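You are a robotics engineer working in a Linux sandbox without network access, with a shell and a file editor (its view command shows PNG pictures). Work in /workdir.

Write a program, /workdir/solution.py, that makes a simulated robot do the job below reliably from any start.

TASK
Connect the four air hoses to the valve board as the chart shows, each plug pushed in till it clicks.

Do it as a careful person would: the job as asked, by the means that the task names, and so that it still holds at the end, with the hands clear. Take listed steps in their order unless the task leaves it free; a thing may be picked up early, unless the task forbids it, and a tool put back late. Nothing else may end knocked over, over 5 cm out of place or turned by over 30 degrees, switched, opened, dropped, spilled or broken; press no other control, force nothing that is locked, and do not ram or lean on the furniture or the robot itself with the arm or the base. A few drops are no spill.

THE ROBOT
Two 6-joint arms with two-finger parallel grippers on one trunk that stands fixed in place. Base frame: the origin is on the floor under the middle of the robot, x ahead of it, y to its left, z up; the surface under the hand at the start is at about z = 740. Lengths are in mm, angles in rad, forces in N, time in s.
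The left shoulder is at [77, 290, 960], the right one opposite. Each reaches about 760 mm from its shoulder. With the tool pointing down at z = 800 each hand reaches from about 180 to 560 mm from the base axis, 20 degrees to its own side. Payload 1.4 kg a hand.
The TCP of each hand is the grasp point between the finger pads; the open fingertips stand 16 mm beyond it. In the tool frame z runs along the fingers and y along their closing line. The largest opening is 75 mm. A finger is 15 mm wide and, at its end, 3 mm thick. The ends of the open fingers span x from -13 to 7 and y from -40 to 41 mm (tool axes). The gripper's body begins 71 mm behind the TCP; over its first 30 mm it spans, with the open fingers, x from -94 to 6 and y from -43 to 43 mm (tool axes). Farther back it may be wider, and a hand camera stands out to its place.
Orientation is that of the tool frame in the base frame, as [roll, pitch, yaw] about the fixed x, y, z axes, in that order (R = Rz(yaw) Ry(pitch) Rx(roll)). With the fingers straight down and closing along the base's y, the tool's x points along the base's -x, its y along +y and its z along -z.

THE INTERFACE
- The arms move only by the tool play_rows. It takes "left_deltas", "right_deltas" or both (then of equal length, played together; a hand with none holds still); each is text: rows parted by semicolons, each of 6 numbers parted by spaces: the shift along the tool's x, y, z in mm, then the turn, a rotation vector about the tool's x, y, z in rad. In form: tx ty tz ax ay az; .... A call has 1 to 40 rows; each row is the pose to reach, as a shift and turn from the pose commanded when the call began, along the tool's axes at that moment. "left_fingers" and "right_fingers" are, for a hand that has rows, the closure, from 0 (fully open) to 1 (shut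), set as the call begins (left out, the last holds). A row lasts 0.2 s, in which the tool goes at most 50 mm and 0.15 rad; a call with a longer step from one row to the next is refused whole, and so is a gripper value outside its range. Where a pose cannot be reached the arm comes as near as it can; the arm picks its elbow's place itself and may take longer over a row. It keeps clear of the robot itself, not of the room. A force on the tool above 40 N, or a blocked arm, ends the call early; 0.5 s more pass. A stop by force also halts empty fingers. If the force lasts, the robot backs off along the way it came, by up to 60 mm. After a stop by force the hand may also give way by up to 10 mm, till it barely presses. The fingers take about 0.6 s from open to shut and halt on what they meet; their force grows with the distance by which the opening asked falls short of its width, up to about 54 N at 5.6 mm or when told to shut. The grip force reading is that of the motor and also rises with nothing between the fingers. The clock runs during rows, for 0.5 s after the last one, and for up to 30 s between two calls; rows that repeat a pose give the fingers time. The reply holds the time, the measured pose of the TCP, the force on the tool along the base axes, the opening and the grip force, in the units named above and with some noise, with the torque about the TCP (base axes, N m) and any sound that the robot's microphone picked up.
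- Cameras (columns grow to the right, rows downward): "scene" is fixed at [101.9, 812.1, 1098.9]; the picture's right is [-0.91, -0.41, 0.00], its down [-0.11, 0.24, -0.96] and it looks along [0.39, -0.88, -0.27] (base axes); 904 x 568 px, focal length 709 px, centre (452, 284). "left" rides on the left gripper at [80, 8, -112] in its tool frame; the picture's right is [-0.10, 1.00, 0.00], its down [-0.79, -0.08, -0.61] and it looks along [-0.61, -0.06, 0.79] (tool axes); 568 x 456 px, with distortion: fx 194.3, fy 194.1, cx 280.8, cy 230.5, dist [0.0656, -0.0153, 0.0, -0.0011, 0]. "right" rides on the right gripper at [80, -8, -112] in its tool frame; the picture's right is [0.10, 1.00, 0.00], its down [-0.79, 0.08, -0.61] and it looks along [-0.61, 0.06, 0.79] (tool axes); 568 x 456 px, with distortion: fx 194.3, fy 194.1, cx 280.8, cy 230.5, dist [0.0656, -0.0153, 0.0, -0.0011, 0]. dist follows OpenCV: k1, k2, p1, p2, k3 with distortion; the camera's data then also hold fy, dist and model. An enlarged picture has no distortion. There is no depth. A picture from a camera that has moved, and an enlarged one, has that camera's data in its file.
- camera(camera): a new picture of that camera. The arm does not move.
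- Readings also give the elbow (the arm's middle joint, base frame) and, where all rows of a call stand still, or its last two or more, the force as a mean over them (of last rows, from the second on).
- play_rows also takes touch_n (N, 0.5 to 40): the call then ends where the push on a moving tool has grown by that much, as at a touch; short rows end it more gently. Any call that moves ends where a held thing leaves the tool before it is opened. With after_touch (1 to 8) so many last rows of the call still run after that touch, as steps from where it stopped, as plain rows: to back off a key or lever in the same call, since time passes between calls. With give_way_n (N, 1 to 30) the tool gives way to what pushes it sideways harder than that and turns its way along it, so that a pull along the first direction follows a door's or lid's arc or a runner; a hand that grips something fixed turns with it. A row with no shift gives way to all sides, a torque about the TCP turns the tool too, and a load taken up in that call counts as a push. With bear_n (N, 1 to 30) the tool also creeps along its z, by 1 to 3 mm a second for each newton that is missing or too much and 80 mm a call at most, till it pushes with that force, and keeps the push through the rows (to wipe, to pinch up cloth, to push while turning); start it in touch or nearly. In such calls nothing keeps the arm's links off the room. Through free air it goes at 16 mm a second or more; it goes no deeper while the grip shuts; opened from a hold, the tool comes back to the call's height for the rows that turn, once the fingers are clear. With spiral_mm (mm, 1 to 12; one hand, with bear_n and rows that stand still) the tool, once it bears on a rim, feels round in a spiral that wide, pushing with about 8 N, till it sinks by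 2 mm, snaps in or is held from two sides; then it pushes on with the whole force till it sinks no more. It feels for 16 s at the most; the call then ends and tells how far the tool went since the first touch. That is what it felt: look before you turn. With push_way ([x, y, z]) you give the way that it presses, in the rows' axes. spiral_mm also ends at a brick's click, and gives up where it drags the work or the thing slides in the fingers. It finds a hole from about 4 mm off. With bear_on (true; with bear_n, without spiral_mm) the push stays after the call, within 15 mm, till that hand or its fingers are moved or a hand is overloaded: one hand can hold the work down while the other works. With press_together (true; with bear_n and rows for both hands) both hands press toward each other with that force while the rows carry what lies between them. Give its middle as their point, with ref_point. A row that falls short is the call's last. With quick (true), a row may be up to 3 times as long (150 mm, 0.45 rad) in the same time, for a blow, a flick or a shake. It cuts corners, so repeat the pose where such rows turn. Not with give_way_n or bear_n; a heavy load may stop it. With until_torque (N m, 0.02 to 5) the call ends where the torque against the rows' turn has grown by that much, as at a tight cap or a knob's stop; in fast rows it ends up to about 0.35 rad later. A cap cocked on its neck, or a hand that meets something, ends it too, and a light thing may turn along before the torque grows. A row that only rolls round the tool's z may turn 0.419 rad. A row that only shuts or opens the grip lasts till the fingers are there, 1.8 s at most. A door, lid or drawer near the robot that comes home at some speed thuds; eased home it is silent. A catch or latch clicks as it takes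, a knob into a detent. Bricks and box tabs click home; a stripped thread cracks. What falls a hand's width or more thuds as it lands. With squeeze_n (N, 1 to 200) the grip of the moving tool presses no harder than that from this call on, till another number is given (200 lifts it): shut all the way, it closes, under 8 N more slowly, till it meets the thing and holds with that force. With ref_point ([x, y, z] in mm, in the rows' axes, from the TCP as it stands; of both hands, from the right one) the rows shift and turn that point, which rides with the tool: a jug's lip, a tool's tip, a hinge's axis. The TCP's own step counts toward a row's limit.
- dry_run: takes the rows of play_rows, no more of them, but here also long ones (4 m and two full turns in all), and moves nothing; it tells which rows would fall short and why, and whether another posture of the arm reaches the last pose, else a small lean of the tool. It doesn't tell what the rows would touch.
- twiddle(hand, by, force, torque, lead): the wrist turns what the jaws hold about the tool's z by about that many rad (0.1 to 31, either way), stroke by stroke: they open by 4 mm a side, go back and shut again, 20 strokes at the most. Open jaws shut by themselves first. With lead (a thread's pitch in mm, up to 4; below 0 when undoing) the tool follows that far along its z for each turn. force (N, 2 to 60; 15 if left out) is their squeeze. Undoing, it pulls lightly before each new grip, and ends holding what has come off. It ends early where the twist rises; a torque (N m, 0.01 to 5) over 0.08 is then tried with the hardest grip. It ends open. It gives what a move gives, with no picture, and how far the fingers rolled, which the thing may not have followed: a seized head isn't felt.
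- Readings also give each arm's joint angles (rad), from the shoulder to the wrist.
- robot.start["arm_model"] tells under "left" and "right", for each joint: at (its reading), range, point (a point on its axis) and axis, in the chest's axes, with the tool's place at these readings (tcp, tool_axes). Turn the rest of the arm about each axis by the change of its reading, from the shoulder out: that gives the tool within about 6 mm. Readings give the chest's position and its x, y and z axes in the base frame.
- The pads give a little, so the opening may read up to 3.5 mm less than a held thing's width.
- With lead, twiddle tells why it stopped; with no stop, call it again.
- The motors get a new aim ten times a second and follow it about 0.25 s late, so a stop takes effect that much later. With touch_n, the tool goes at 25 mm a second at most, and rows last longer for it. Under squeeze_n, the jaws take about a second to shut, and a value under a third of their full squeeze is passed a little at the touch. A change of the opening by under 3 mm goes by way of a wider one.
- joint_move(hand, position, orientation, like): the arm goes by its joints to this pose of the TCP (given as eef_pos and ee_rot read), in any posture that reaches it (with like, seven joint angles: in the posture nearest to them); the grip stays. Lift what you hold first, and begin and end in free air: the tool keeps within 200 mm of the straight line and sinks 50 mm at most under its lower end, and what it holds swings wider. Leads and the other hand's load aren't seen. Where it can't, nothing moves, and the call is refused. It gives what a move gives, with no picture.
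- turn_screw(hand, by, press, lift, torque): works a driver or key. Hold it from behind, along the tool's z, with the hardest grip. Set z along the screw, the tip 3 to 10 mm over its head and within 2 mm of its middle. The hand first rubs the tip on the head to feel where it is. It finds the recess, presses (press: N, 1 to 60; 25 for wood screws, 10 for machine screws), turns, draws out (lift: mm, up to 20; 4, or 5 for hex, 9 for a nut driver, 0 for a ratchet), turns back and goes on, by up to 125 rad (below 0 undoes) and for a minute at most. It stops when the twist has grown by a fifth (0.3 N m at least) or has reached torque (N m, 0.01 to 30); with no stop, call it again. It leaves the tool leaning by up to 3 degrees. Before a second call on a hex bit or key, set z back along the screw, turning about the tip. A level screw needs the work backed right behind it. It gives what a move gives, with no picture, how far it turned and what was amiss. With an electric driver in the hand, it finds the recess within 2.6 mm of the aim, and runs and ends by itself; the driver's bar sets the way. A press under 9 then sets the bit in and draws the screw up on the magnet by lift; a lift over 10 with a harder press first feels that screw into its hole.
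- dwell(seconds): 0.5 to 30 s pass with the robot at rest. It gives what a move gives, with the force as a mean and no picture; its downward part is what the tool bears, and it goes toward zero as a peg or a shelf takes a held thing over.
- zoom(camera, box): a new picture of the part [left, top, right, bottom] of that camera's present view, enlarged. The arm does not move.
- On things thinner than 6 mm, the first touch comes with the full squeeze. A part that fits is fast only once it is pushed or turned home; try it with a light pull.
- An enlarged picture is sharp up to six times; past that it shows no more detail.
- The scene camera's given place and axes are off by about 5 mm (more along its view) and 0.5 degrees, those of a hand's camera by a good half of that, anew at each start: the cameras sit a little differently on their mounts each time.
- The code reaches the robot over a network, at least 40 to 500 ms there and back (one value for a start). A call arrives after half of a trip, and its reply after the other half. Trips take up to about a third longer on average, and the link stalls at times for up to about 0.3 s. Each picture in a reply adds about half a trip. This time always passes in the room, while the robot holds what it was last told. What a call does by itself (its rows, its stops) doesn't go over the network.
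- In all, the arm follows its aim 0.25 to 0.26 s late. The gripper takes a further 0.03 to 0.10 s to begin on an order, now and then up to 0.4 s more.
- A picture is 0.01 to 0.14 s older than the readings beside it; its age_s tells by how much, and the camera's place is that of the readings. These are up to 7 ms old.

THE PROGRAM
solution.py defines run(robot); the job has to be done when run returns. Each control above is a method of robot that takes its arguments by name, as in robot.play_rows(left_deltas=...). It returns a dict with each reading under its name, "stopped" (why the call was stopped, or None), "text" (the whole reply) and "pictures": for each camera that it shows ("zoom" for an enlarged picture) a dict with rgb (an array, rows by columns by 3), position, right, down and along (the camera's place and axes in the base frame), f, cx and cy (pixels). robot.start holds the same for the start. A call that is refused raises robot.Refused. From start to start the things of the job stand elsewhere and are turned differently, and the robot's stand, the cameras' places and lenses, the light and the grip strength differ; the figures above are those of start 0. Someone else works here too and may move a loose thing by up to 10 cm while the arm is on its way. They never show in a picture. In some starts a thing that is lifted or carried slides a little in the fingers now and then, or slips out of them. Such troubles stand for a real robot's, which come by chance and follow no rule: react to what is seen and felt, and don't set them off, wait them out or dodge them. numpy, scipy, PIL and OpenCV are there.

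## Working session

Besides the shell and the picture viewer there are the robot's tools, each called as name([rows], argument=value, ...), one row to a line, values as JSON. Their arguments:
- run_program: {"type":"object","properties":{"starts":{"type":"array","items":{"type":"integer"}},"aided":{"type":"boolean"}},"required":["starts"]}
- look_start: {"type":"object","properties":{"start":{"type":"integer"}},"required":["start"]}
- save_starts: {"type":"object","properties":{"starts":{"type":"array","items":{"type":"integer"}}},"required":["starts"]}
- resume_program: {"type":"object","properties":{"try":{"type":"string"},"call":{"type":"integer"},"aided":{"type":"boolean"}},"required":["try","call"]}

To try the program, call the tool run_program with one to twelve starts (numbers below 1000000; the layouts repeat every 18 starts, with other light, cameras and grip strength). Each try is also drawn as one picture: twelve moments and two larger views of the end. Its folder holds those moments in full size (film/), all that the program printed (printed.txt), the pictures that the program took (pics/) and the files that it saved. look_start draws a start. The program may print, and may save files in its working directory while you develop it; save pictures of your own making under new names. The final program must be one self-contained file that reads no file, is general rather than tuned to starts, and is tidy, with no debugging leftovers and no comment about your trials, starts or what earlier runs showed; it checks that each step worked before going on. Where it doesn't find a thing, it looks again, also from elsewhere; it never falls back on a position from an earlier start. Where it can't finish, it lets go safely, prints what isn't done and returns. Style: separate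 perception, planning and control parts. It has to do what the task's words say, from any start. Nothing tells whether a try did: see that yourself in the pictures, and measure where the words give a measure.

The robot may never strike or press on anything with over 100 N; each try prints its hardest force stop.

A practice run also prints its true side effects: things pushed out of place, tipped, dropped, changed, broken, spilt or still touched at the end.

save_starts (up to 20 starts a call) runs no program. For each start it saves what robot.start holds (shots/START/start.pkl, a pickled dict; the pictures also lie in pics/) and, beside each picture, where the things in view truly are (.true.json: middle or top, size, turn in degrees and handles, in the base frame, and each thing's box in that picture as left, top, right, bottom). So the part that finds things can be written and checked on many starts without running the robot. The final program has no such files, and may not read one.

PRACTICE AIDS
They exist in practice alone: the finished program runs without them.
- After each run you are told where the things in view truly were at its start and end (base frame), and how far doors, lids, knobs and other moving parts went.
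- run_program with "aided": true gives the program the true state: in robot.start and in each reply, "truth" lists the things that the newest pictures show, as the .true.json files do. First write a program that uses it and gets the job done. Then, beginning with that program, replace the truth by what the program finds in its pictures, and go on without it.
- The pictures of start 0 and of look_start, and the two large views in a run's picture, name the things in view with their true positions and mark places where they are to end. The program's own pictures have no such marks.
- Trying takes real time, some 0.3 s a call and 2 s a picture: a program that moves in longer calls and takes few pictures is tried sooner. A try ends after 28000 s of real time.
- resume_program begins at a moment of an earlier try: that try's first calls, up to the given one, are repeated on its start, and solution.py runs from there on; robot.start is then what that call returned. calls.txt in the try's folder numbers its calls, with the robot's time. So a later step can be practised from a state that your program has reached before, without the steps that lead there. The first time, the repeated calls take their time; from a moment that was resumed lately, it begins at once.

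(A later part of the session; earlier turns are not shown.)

run_program(starts=[200,201,202,203,204,205,206,207,208])

```text
start 200: the program ran to its end; ended at 1144 s after 471 calls; force stops 0; side effects: none; picture: runs/032_start200/film.png
truly, at the start (base frame, mm): blue air hose middle [397.0, -76.0, 744.0]; blue hose plug middle [456.0, 93.0, 747.0], turned -114.0 degrees; blue hose plug middle [375.0, -252.0, 747.0], turned 27.0 degrees; red air hose middle [313.0, -41.0, 743.0]; red hose plug middle [304.0, 139.0, 747.0], turned 95.0 degrees; red hose plug middle [322.0, -221.0, 747.0], turned 76.0 degrees; yellow air hose middle [364.0, 0.0, 743.0]; yellow hose plug middle [373.0, 180.0, 747.0], turned 52.0 degrees; yellow hose plug middle [360.0, -180.0, 747.0], turned 61.0 degrees; green air hose middle [430.0, -35.0, 743.0]; green hose plug middle [418.0, 145.0, 747.0], turned 65.0 degrees; green hose plug middle [442.0, -215.0, 747.0], turned 91.0 degrees; blue handle middle [311.0, -345.0, 757.0], turned 84.0 degrees; yellow handle middle [347.0, -345.0, 757.0], turned 84.0 degrees; black handle middle [383.0, -345.0, 757.0], turned 84.0 degrees; red handle middle [419.0, -345.0, 757.0], turned 84.0 degrees
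truly, at the end (base frame, mm): blue air hose middle [371.0, 103.0, 765.0]; blue hose plug middle [466.0, 144.0, 786.0], turned -100.0 degrees; blue hose plug middle [466.0, 75.0, 786.0], turned 92.0 degrees; red air hose middle [377.0, 106.0, 772.0]; red hose plug middle [467.0, 196.0, 786.0], turned -86.0 degrees; red hose plug middle [466.0, 25.0, 786.0], turned -129.0 degrees; yellow air hose middle [381.0, -123.0, 773.0]; yellow hose plug middle [466.0, -196.0, 786.0], turned -90.0 degrees; yellow hose plug middle [466.0, -25.0, 786.0], turned 158.0 degrees; green air hose middle [370.0, -111.0, 763.0]; green hose plug middle [466.0, -75.0, 786.0], turned -102.0 degrees; green hose plug middle [466.0, -144.0, 786.0], turned 92.0 degrees; blue handle middle [311.0, -345.0, 757.0], turned 84.0 degrees; yellow handle middle [347.0, -345.0, 757.0], turned 84.0 degrees; black handle middle [383.0, -345.0, 757.0], turned 84.0 degrees; handle board middle [383.0, -345.0, 745.0], turned -90.0 degrees
truly, parts that move: air supply valve turns from 0 (shut) to 90 (open) degrees: 90 at the start, 90 to 90 on the way, 90 at the end
Chart: C1 red, C2 blue, 1A blue, 1B red, 2A yellow, 2B green, L1 green, L2 yellow
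The blue hose has been moved to make the job easier.
The green hose has clicked into L1.
The red hose has been moved to make the job easier.
The yellow hose has been moved to make the job easier.
The blue hose has been moved to make the job easier.
The green hose has clicked into 2B.
The blue hose has clicked into 1A.
The blue hose has clicked into C2.
The yellow hose has been moved to make the job easier.
The yellow hose has clicked into 2A.
The yellow hose has clicked into L2.
The red hose has been moved to make the job easier.
The red hose has clicked into 1B.
The red hose has clicked into C1.
All four hoses are connected.

start 201: the program ran to its end; ended at 1218 s after 597 calls; force stops 1, the hardest at 40 N; side effects: none; picture: runs/032_start201/film.png
truly, at the start (base frame, mm): blue air hose middle [362.0, 96.0, 743.0]; blue hose plug middle [324.0, 272.0, 747.0], turned 97.0 degrees; blue hose plug middle [385.0, -84.0, 747.0], turned 81.0 degrees; red air hose middle [291.0, 40.0, 743.0]; red hose plug middle [278.0, 220.0, 747.0], turned 96.0 degrees; red hose plug middle [303.0, -140.0, 747.0], turned 77.0 degrees; yellow air hose middle [346.0, -52.0, 743.0]; yellow hose plug middle [333.0, 128.0, 747.0], turned 84.0 degrees; yellow hose plug middle [359.0, -232.0, 747.0], turned 83.0 degrees; green air hose middle [408.0, -16.0, 743.0]; green hose plug middle [388.0, 163.0, 747.0], turned 92.0 degrees; green hose plug middle [428.0, -196.0, 747.0], turned 97.0 degrees; blue handle middle [311.0, -345.0, 757.0], turned 84.0 degrees; yellow handle middle [347.0, -345.0, 757.0], turned 84.0 degrees; black handle middle [383.0, -345.0, 757.0], turned 84.0 degrees; handle board middle [383.0, -345.0, 745.0], turned -90.0 degrees
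truly, at the end (base frame, mm): blue air hose middle [371.0, 105.0, 763.0]; blue hose plug middle [466.0, 144.0, 786.0], turned -90.0 degrees; blue hose plug middle [466.0, 75.0, 786.0], turned -90.0 degrees; red air hose middle [377.0, 106.0, 770.0]; red hose plug middle [467.0, 196.0, 786.0], turned -90.0 degrees; red hose plug middle [466.0, 25.0, 786.0], turned 119.0 degrees; yellow air hose middle [384.0, -124.0, 773.0]; yellow hose plug middle [466.0, -196.0, 786.0], turned -89.0 degrees; yellow hose plug middle [466.0, -25.0, 786.0], turned -90.0 degrees; green air hose middle [370.0, -114.0, 764.0]; green hose plug middle [466.0, -75.0, 786.0], turned -77.0 degrees; green hose plug middle [466.0, -144.0, 786.0], turned -113.0 degrees; blue handle middle [311.0, -345.0, 757.0], turned 84.0 degrees; yellow handle middle [347.0, -345.0, 757.0], turned 84.0 degrees; black handle middle [383.0, -345.0, 757.0], turned 84.0 degrees; handle board middle [383.0, -345.0, 745.0], turned -90.0 degrees
truly, parts that move: air supply valve turns from 0 (shut) to 90 (open) degrees: 90 at the start, 90 to 90 on the way, 90 at the end
Chart: C1 red, C2 blue, 1A blue, 1B red, 2A yellow, 2B green, L1 green, L2 yellow
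The green hose has clicked into L1.
The red hose has been moved to make the job easier.
The blue hose has been moved to make the job easier.
The green hose has clicked into 2B.
The blue hose has been moved to make the job easier.
Setback: the fingers don't get down to the blue hose.
The blue hose has clicked into C2.
The yellow hose has been moved to make the job easier.
The yellow hose has been moved to make the job easier.
The red hose has been moved to make the job easier.
The blue hose has been moved to make the job easier.
The blue hose has clicked into 1A.
The yellow hose has been moved to make the job easier.
The yellow hose has clicked into 2A.
The yellow hose has clicked into L2.
The red hose has been moved to make the job easier.
The red hose has clicked into 1B.
The red hose has clicked into C1.
All four hoses are connected.

start 202: the program ran to its end; ended at 1552 s after 685 calls; force stops 0; side effects: none; picture: runs/032_start202/film.png
truly, at the start (base frame, mm): blue air hose middle [374.0, 80.0, 743.0]; blue hose plug middle [371.0, 261.0, 747.0], turned 82.0 degrees; blue hose plug middle [377.0, -100.0, 747.0], turned 80.0 degrees; red air hose middle [358.0, -72.0, 743.0]; red hose plug middle [311.0, 102.0, 747.0], turned 107.0 degrees; red hose plug middle [405.0, -246.0, 747.0], turned 93.0 degrees; yellow air hose middle [320.0, 59.0, 743.0]; yellow hose plug middle [310.0, 239.0, 747.0], turned 77.0 degrees; yellow hose plug middle [329.0, -122.0, 747.0], turned 77.0 degrees; green air hose middle [416.0, 6.0, 743.0]; green hose plug middle [420.0, 186.0, 747.0], turned 74.0 degrees; green hose plug middle [412.0, -175.0, 747.0], turned 87.0 degrees; blue handle middle [311.0, -345.0, 757.0], turned 84.0 degrees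; yellow handle middle [347.0, -345.0, 757.0], turned 84.0 degrees; black handle middle [383.0, -345.0, 757.0], turned 84.0 degrees; red handle middle [419.0, -345.0, 757.0], turned 84.0 degrees
truly, at the end (base frame, mm): blue air hose middle [371.0, 104.0, 765.0]; blue hose plug middle [467.0, 144.0, 786.0], turned -80.0 degrees; blue hose plug middle [466.0, 75.0, 786.0], turned 139.0 degrees; red air hose middle [377.0, 106.0, 771.0]; red hose plug middle [467.0, 196.0, 786.0], turned -50.0 degrees; red hose plug middle [466.0, 25.0, 786.0], turned 156.0 degrees; yellow air hose middle [384.0, -125.0, 772.0]; yellow hose plug middle [466.0, -196.0, 786.0], turned -86.0 degrees; yellow hose plug middle [466.0, -25.0, 786.0], turned 166.0 degrees; green air hose middle [370.0, -112.0, 763.0]; green hose plug middle [466.0, -75.0, 786.0], turned -72.0 degrees; green hose plug middle [466.0, -144.0, 786.0], turned -91.0 degrees; blue handle middle [311.0, -345.0, 757.0], turned 84.0 degrees; yellow handle middle [347.0, -345.0, 757.0], turned 84.0 degrees; black handle middle [383.0, -345.0, 757.0], turned 84.0 degrees; handle board middle [383.0, -345.0, 745.0], turned -90.0 degrees
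truly, parts that move: air supply valve turns from 0 (shut) to 90 (open) degrees: 90 at the start, 90 to 90 on the way, 90 at the end
Chart: C1 red, C2 blue, 1A blue, 1B red, 2A yellow, 2B green, L1 green, L2 yellow
The green hose has clicked into L1.
The yellow hose has been moved to make the job easier.
The blue hose has been moved to make the job easier.
The green hose has clicked into 2B.
The yellow hose has been moved to make the job easier.
The red hose has been moved to make the job easier.
The red hose has been moved to make the job easier.
The red hose has been moved to make the job easier.
The blue hose has been moved to make the job easier.
The blue hose has been moved to make the job easier.
The blue hose has clicked into 1A.
The blue hose has clicked into C2.
The red hose has been moved to make the job easier.
The red hose has been moved to make the job easier.
The red hose has clicked into C1.
The yellow hose has been moved to make the job easier.
The yellow hose has been moved to make the job easier.
The yellow hose has been moved to make the job easier.
The red hose has been moved to make the job easier.
The red hose has clicked into 1B.
The yellow hose has been moved to make the job easier.
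The yellow hose has clicked into 2A.
The yellow hose has clicked into L2.
All four hoses are connected.

start 203: the program ran to its end; ended at 889 s after 438 calls; force stops 0; side effects: none; picture: runs/032_start203/film.png
truly, at the start (base frame, mm): blue air hose middle [389.0, 16.0, 744.0]; blue hose plug middle [392.0, 196.0, 747.0], turned -75.0 degrees; blue hose plug middle [387.0, -165.0, 747.0], turned 74.0 degrees; red air hose middle [295.0, -52.0, 743.0]; red hose plug middle [295.0, 128.0, 747.0], turned 92.0 degrees; red hose plug middle [295.0, -233.0, 747.0], turned 73.0 degrees; yellow air hose middle [388.0, 91.0, 743.0]; yellow hose plug middle [430.0, 267.0, 747.0], turned 85.0 degrees; yellow hose plug middle [349.0, -85.0, 747.0], turned 72.0 degrees; green air hose middle [428.0, -54.0, 743.0]; green hose plug middle [443.0, 126.0, 747.0], turned 72.0 degrees; green hose plug middle [431.0, -234.0, 747.0], turned 98.0 degrees; blue handle middle [311.0, -345.0, 757.0], turned 84.0 degrees; yellow handle middle [347.0, -345.0, 757.0], turned 84.0 degrees; black handle middle [383.0, -345.0, 757.0], turned 84.0 degrees; handle board middle [383.0, -345.0, 745.0], turned -90.0 degrees
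truly, at the end (base frame, mm): blue air hose middle [370.0, 104.0, 765.0]; blue hose plug middle [466.0, 144.0, 786.0], turned -24.0 degrees; blue hose plug middle [466.0, 75.0, 786.0], turned 173.0 degrees; red air hose middle [377.0, 107.0, 770.0]; red hose plug middle [466.0, 196.0, 786.0], turned -40.0 degrees; red hose plug middle [466.0, 25.0, 786.0], turned 160.0 degrees; yellow air hose middle [383.0, -125.0, 773.0]; yellow hose plug middle [466.0, -196.0, 786.0], turned -91.0 degrees; yellow hose plug middle [466.0, -25.0, 786.0], turned -178.0 degrees; green air hose middle [370.0, -113.0, 763.0]; green hose plug middle [466.0, -75.0, 786.0], turned 89.0 degrees; green hose plug middle [466.0, -144.0, 786.0], turned -155.0 degrees; blue handle middle [311.0, -345.0, 757.0], turned 84.0 degrees; yellow handle middle [347.0, -345.0, 757.0], turned 84.0 degrees; black handle middle [383.0, -345.0, 757.0], turned 84.0 degrees; handle board middle [383.0, -345.0, 745.0], turned -90.0 degrees
truly, parts that move: air supply valve turns from 0 (shut) to 90 (open) degrees: 90 at the start, 90 to 90 on the way, 90 at the end; pressure knob turns from 0 (shut) to 180 (open) degrees: 90 at the start, 90 to 90 on the way, 90 at the end
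Chart: C1 red, C2 blue, 1A blue, 1B red, 2A yellow, 2B green, L1 green, L2 yellow
The green hose has clicked into L1.
The green hose has clicked into 2B.
The red hose has been moved to make the job easier.
The blue hose has been moved to make the job easier.
The blue hose has been moved to make the job easier.
The blue hose has clicked into 1A.
The blue hose has clicked into C2.
The yellow hose has been moved to make the job easier.
The yellow hose has clicked into 2A.
The yellow hose has clicked into L2.
The red hose has been moved to make the job easier.
The red hose has clicked into 1B.
The red hose has clicked into C1.
All four hoses are connected.

start 204: the program ran to its end; ended at 1312 s after 646 calls; force stops 1, the hardest at 40 N; side effects: none; picture: runs/032_start204/film.png
truly, at the start (base frame, mm): blue air hose middle [406.0, -97.0, 749.0]; blue hose plug middle [276.0, 4.0, 747.0], turned -8.0 degrees; blue hose plug middle [463.0, -261.0, 747.0], turned 122.0 degrees; red air hose middle [378.0, 110.0, 743.0]; red hose plug middle [353.0, 288.0, 747.0], turned 104.0 degrees; red hose plug middle [400.0, -70.0, 747.0], turned 145.0 degrees; yellow air hose middle [339.0, -18.0, 743.0]; yellow hose plug middle [320.0, 162.0, 747.0], turned 86.0 degrees; yellow hose plug middle [358.0, -197.0, 747.0], turned 85.0 degrees; green air hose middle [441.0, -15.0, 744.0]; green hose plug middle [440.0, 165.0, 747.0], turned 17.0 degrees; green hose plug middle [440.0, -196.0, 748.0], turned -179.0 degrees; blue handle middle [311.0, -345.0, 757.0], turned 84.0 degrees; yellow handle middle [347.0, -345.0, 757.0], turned 84.0 degrees; black handle middle [383.0, -345.0, 757.0], turned 84.0 degrees; red handle middle [419.0,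 -345.0, 757.0], turned 84.0 degrees
truly, at the end (base frame, mm): blue air hose middle [370.0, 103.0, 767.0]; blue hose plug middle [467.0, 144.0, 786.0], turned -80.0 degrees; blue hose plug middle [466.0, 75.0, 786.0], turned 96.0 degrees; red air hose middle [378.0, 107.0, 767.0]; red hose plug middle [466.0, 196.0, 786.0], turned -65.0 degrees; red hose plug middle [466.0, 25.0, 786.0], turned 92.0 degrees; yellow air hose middle [381.0, -119.0, 765.0]; yellow hose plug middle [466.0, -196.0, 786.0], turned -84.0 degrees; yellow hose plug middle [466.0, -25.0, 786.0], turned 110.0 degrees; green air hose middle [376.0, -105.0, 771.0]; green hose plug middle [466.0, -144.0, 786.0], turned 90.0 degrees; green hose plug middle [466.0, -75.0, 786.0], turned 89.0 degrees; blue handle middle [311.0, -345.0, 757.0], turned 84.0 degrees; yellow handle middle [347.0, -345.0, 757.0], turned 84.0 degrees; black handle middle [383.0, -345.0, 757.0], turned 84.0 degrees; handle board middle [383.0, -345.0, 745.0], turned -90.0 degrees
truly, parts that move: air supply valve turns from 0 (shut) to 90 (open) degrees: 90 at the start, 90 to 90 on the way, 90 at the end; pressure knob turns from 0 (shut) to 180 (open) degrees: 90 at the start, 90 to 90 on the way, 90 at the end
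Chart: C1 red, C2 blue, 1A blue, 1B red, 2A yellow, 2B green, L1 green, L2 yellow
The blue hose has been moved to make the job easier.
The blue hose has been moved to make the job easier.
The yellow hose has been moved to make the job easier.
The blue hose has been moved to make the job easier.
The yellow hose has been moved to make the job easier.
The blue hose has been moved to make the job easier.
The blue hose has been moved to make the job easier.
Setback: the fingers don't get down to the green hose.
The green hose has been moved to make the job easier.
The blue hose has been moved to make the job easier.
The green hose has clicked into 2B.
The red hose has been moved to make the job easier.
The red hose has been moved to make the job easier.
The green hose has clicked into L1.
The blue hose has been moved to make the job easier.
The blue hose has clicked into 1A.
The blue hose has clicked into C2.
The red hose has clicked into 1B.
The red hose has clicked into C1.
The yellow hose has been moved to make the job easier.
The yellow hose has clicked into 2A.
The yellow hose has clicked into L2.
All four hoses are connected.

start 205: the program ran to its end; ended at 952 s after 463 calls; force stops 0; side effects: none; picture: runs/032_start205/film.png
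truly, at the start (base frame, mm): blue air hose middle [394.0, -47.0, 743.0]; blue hose plug middle [396.0, 133.0, 747.0], turned 81.0 degrees; blue hose plug middle [392.0, -228.0, 747.0], turned 79.0 degrees; red air hose middle [283.0, -34.0, 743.0]; red hose plug middle [284.0, 146.0, 747.0], turned 91.0 degrees; red hose plug middle [283.0, -215.0, 747.0], turned 73.0 degrees; yellow air hose middle [365.0, 36.0, 743.0]; yellow hose plug middle [376.0, 216.0, 747.0], turned 77.0 degrees; yellow hose plug middle [354.0, -144.0, 747.0], turned 75.0 degrees; green air hose middle [432.0, 44.0, 743.0]; green hose plug middle [439.0, 224.0, 747.0], turned 73.0 degrees; green hose plug middle [424.0, -136.0, 747.0], turned 86.0 degrees; probe stem middle [311.0, -553.0, 766.0], turned 90.0 degrees; probe stem middle [347.0, -555.0, 766.0], turned 90.0 degrees; blue handle middle [311.0, -345.0, 757.0], turned 84.0 degrees; yellow handle middle [347.0, -345.0, 757.0], turned 84.0 degrees
truly, at the end (base frame, mm): blue air hose middle [371.0, 105.0, 764.0]; blue hose plug middle [466.0, 144.0, 786.0], turned -69.0 degrees; blue hose plug middle [466.0, 75.0, 786.0], turned 126.0 degrees; red air hose middle [377.0, 106.0, 770.0]; red hose plug middle [466.0, 196.0, 786.0], turned -83.0 degrees; red hose plug middle [466.0, 25.0, 786.0], turned -166.0 degrees; yellow air hose middle [406.0, -137.0, 778.0]; yellow hose plug middle [466.0, -196.0, 786.0], turned -92.0 degrees; yellow hose plug middle [466.0, -25.0, 786.0], turned 91.0 degrees; green air hose middle [370.0, -103.0, 764.0]; green hose plug middle [466.0, -75.0, 786.0], turned -79.0 degrees; green hose plug middle [466.0, -144.0, 786.0], turned -102.0 degrees; blue handle middle [311.0, -345.0, 757.0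], turned 84.0 degrees; yellow handle middle [347.0, -345.0, 757.0], turned 84.0 degrees; black handle middle [383.0, -345.0, 757.0], turned 84.0 degrees; handle board middle [383.0, -345.0, 745.0], turned -90.0 degrees
truly, parts that move: air supply valve turns from 0 (shut) to 90 (open) degrees: 90 at the start, 90 to 90 on the way, 90 at the end
Chart: C1 red, C2 blue, 1A blue, 1B red, 2A yellow, 2B green, L1 green, L2 yellow
The green hose has clicked into L1.
The yellow hose has been moved to make the job easier.
The red hose has been moved to make the job easier.
The blue hose has been moved to make the job easier.
The blue hose has been moved to make the job easier.
The green hose has clicked into 2B.
The blue hose has clicked into 1A.
The blue hose has clicked into C2.
The yellow hose has been moved to make the job easier.
The yellow hose has clicked into 2A.
The yellow hose has clicked into L2.
The red hose has been moved to make the job easier.
The red hose has clicked into 1B.
The red hose has clicked into C1.
All four hoses are connected.

start 206: the program ran to its end; ended at 1070 s after 521 calls; force stops 0; side effects: none; picture: runs/032_start206/film.png
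truly, at the start (base frame, mm): blue air hose middle [382.0, -48.0, 743.0]; blue hose plug middle [366.0, 132.0, 747.0], turned 87.0 degrees; blue hose plug middle [399.0, -227.0, 747.0], turned 85.0 degrees; red air hose middle [296.0, -53.0, 743.0]; red hose plug middle [287.0, 128.0, 747.0], turned 95.0 degrees; red hose plug middle [306.0, -233.0, 747.0], turned 76.0 degrees; yellow air hose middle [316.0, 17.0, 743.0]; yellow hose plug middle [294.0, 196.0, 747.0], turned 87.0 degrees; yellow hose plug middle [337.0, -162.0, 747.0], turned 86.0 degrees; green air hose middle [390.0, 36.0, 743.0]; green hose plug middle [375.0, 216.0, 747.0], turned 81.0 degrees; green hose plug middle [405.0, -144.0, 747.0], turned 93.0 degrees; blue handle middle [311.0, -345.0, 757.0], turned 84.0 degrees; yellow handle middle [347.0, -345.0, 757.0], turned 84.0 degrees; black handle middle [383.0, -345.0, 757.0], turned 84.0 degrees; red handle middle [419.0, -345.0, 757.0], turned 84.0 degrees
truly, at the end (base frame, mm): blue air hose middle [370.0, 104.0, 766.0]; blue hose plug middle [466.0, 144.0, 786.0], turned -90.0 degrees; blue hose plug middle [466.0, 75.0, 786.0], turned -90.0 degrees; red air hose middle [377.0, 106.0, 771.0]; red hose plug middle [467.0, 196.0, 786.0], turned -90.0 degrees; red hose plug middle [466.0, 25.0, 786.0], turned -179.0 degrees; yellow air hose middle [381.0, -122.0, 772.0]; yellow hose plug middle [466.0, -196.0, 786.0], turned -52.0 degrees; yellow hose plug middle [466.0, -25.0, 786.0], turned 144.0 degrees; green air hose middle [370.0, -113.0, 763.0]; green hose plug middle [466.0, -75.0, 786.0], turned -75.0 degrees; green hose plug middle [466.0, -144.0, 786.0], turned 95.0 degrees; blue handle middle [311.0, -345.0, 757.0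], turned 84.0 degrees; yellow handle middle [347.0, -345.0, 757.0], turned 84.0 degrees; black handle middle [383.0, -345.0, 757.0], turned 84.0 degrees; handle board middle [383.0, -345.0, 745.0], turned -90.0 degrees
truly, parts that move: air supply valve turns from 0 (shut) to 90 (open) degrees: 90 at the start, 90 to 90 on the way, 90 at the end
Chart: C1 red, C2 blue, 1A blue, 1B red, 2A yellow, 2B green, L1 green, L2 yellow
The blue hose has been moved to make the job easier.
The green hose has been moved to make the job easier.
The green hose has clicked into L1.
The green hose has clicked into 2B.
The yellow hose has been moved to make the job easier.
The blue hose has been moved to make the job easier.
The red hose has been moved to make the job easier.
The red hose has been moved to make the job easier.
The blue hose has clicked into 1A.
The blue hose has clicked into C2.
The yellow hose has been moved to make the job easier.
The yellow hose has clicked into 2A.
The yellow hose has clicked into L2.
The red hose has been moved to make the job easier.
The red hose has clicked into 1B.
The red hose has clicked into C1.
All four hoses are connected.

start 207: the program ran to its end; ended at 945 s after 467 calls; force stops 0; side effects: none; picture: runs/032_start207/film.png
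truly, at the start (base frame, mm): blue air hose middle [379.0, -84.0, 743.0]; blue hose plug middle [405.0, 95.0, 747.0], turned 73.0 degrees; blue hose plug middle [353.0, -262.0, 747.0], turned 71.0 degrees; red air hose middle [298.0, -76.0, 743.0]; red hose plug middle [306.0, 104.0, 747.0], turned 89.0 degrees; red hose plug middle [290.0, -257.0, 747.0], turned 71.0 degrees; yellow air hose middle [387.0, 114.0, 743.0]; yellow hose plug middle [421.0, 291.0, 747.0], turned 69.0 degrees; yellow hose plug middle [352.0, -64.0, 747.0], turned 68.0 degrees; green air hose middle [431.0, -21.0, 743.0]; green hose plug middle [429.0, 159.0, 747.0], turned 76.0 degrees; green hose plug middle [432.0, -202.0, 747.0], turned 88.0 degrees; blue handle middle [311.0, -345.0, 757.0], turned 84.0 degrees; yellow handle middle [347.0, -345.0, 757.0], turned 84.0 degrees; black handle middle [383.0, -345.0, 757.0], turned 84.0 degrees; red handle middle [419.0, -345.0, 757.0], turned 84.0 degrees
truly, at the end (base frame, mm): blue air hose middle [371.0, 105.0, 765.0]; blue hose plug middle [467.0, 144.0, 786.0], turned -73.0 degrees; blue hose plug middle [466.0, 75.0, 786.0], turned 120.0 degrees; red air hose middle [377.0, 107.0, 770.0]; red hose plug middle [467.0, 196.0, 786.0], turned -81.0 degrees; red hose plug middle [466.0, 25.0, 786.0], turned 170.0 degrees; yellow air hose middle [384.0, -125.0, 773.0]; yellow hose plug middle [466.0, -196.0, 786.0], turned -89.0 degrees; yellow hose plug middle [466.0, -25.0, 786.0], turned -106.0 degrees; green air hose middle [370.0, -111.0, 763.0]; green hose plug middle [466.0, -75.0, 786.0], turned -67.0 degrees; green hose plug middle [466.0, -144.0, 786.0], turned 94.0 degrees; blue handle middle [311.0, -345.0, 757.0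], turned 84.0 degrees; yellow handle middle [347.0, -345.0, 757.0], turned 84.0 degrees; black handle middle [383.0, -345.0, 757.0], turned 84.0 degrees; handle board middle [383.0, -345.0, 745.0], turned -90.0 degrees
truly, parts that move: air supply valve turns from 0 (shut) to 90 (open) degrees: 90 at the start, 90 to 90 on the way, 90 at the end; pressure knob turns from 0 (shut) to 180 (open) degrees: 90 at the start, 90 to 90 on the way, 90 at the end
Chart: C1 red, C2 blue, 1A blue, 1B red, 2A yellow, 2B green, L1 green, L2 yellow
The green hose has clicked into L1.
The green hose has clicked into 2B.
The red hose has been moved to make the job easier.
The blue hose has been moved to make the job easier.
The blue hose has been moved to make the job easier.
The blue hose has clicked into 1A.
The blue hose has clicked into C2.
The yellow hose has been moved to make the job easier.
The yellow hose has clicked into 2A.
Setback: the yellow plug slipped out.
The yellow hose has clicked into L2.
The red hose has been moved to make the job easier.
The red hose has clicked into 1B.
The red hose has clicked into C1.
All four hoses are connected.

start 208: the program ran to its end; ended at 1696 s after 760 calls; force stops 0; side effects: none; picture: runs/032_start208/film.png
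truly, at the start (base frame, mm): blue air hose middle [394.0, -49.0, 743.0]; blue hose plug middle [412.0, 130.0, 747.0], turned 60.0 degrees; blue hose plug middle [402.0, -229.0, 747.0], turned 85.0 degrees; red air hose middle [330.0, -54.0, 743.0]; red hose plug middle [314.0, 126.0, 747.0], turned 96.0 degrees; red hose plug middle [346.0, -234.0, 747.0], turned 78.0 degrees; yellow air hose middle [357.0, 82.0, 743.0]; yellow hose plug middle [382.0, 261.0, 747.0], turned 84.0 degrees; yellow hose plug middle [338.0, -98.0, 747.0], turned 89.0 degrees; green air hose middle [439.0, 86.0, 743.0]; green hose plug middle [451.0, 266.0, 747.0], turned 71.0 degrees; green hose plug middle [426.0, -94.0, 747.0], turned 84.0 degrees; blue handle middle [311.0, -345.0, 757.0], turned 84.0 degrees; yellow handle middle [347.0, -345.0, 757.0], turned 84.0 degrees; black handle middle [383.0, -345.0, 757.0], turned 84.0 degrees; red handle middle [419.0, -345.0, 757.0], turned 84.0 degrees
truly, at the end (base frame, mm): blue air hose middle [370.0, 107.0, 768.0]; blue hose plug middle [466.0, 144.0, 786.0], turned 89.0 degrees; blue hose plug middle [466.0, 75.0, 786.0], turned 91.0 degrees; red air hose middle [388.0, 97.0, 764.0]; red hose plug middle [467.0, 196.0, 786.0], turned -91.0 degrees; red hose plug middle [466.0, 25.0, 786.0], turned 138.0 degrees; yellow air hose middle [377.0, -112.0, 769.0]; yellow hose plug middle [466.0, -25.0, 786.0], turned 10.0 degrees; yellow hose plug middle [466.0, -196.0, 786.0], turned -91.0 degrees; green air hose middle [373.0, -91.0, 764.0]; green hose plug middle [466.0, -75.0, 786.0], turned 83.0 degrees; green hose plug middle [466.0, -144.0, 786.0], turned -112.0 degrees; blue handle middle [311.0, -345.0, 757.0], turned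 84.0 degrees; yellow handle middle [347.0, -345.0, 757.0], turned 84.0 degrees; black handle middle [383.0, -345.0, 757.0], turned 84.0 degrees; handle board middle [383.0, -345.0, 745.0], turned -90.0 degrees
truly, parts that move: air supply valve turns from 0 (shut) to 90 (open) degrees: 90 at the start, 90 to 90 on the way, 90 at the end
Chart: C1 red, C2 blue, 1A blue, 1B red, 2A yellow, 2B green, L1 green, L2 yellow
The green hose has clicked into L1.
Setback: the fingers have no proper hold on the green hose.
Setback: the fingers have no proper hold on the green hose.
The green hose has clicked into 2B.
The blue hose has been moved to make the job easier.
The blue hose has been moved to make the job easier.
The red hose has been moved to make the job easier.
The red hose has been moved to make the job easier.
The blue hose has been moved to make the job easier.
The yellow hose has been moved to make the job easier.
The blue hose has been moved to make the job easier.
The blue hose has clicked into 1A.
The blue hose has clicked into C2.
The yellow hose has been moved to make the job easier.
The red hose has been moved to make the job easier.
The yellow hose has been moved to make the job easier.
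The red hose has clicked into C1.
The red hose has clicked into 1B.
The yellow hose has been moved to make the job easier.
The yellow hose has been moved to make the job easier.
The yellow hose has been moved to make the job easier.
The yellow hose has been moved to make the job easier.
The yellow hose has been moved to make the job easier.
The green plug had come loose in 2B and has been pushed again.
The yellow hose has clicked into 2A.
The yellow hose has clicked into L2.
All four hoses are connected.
```

```bash
cd /workdir; md5sum solution.py; wc -l solution.py; ls
```

```text
91b30424ae11ccb0b9716554764a9d49  solution.py
2060 solution.py
__pycache__
dev
pics
runs
shots
solution.py
start0
tmp
```

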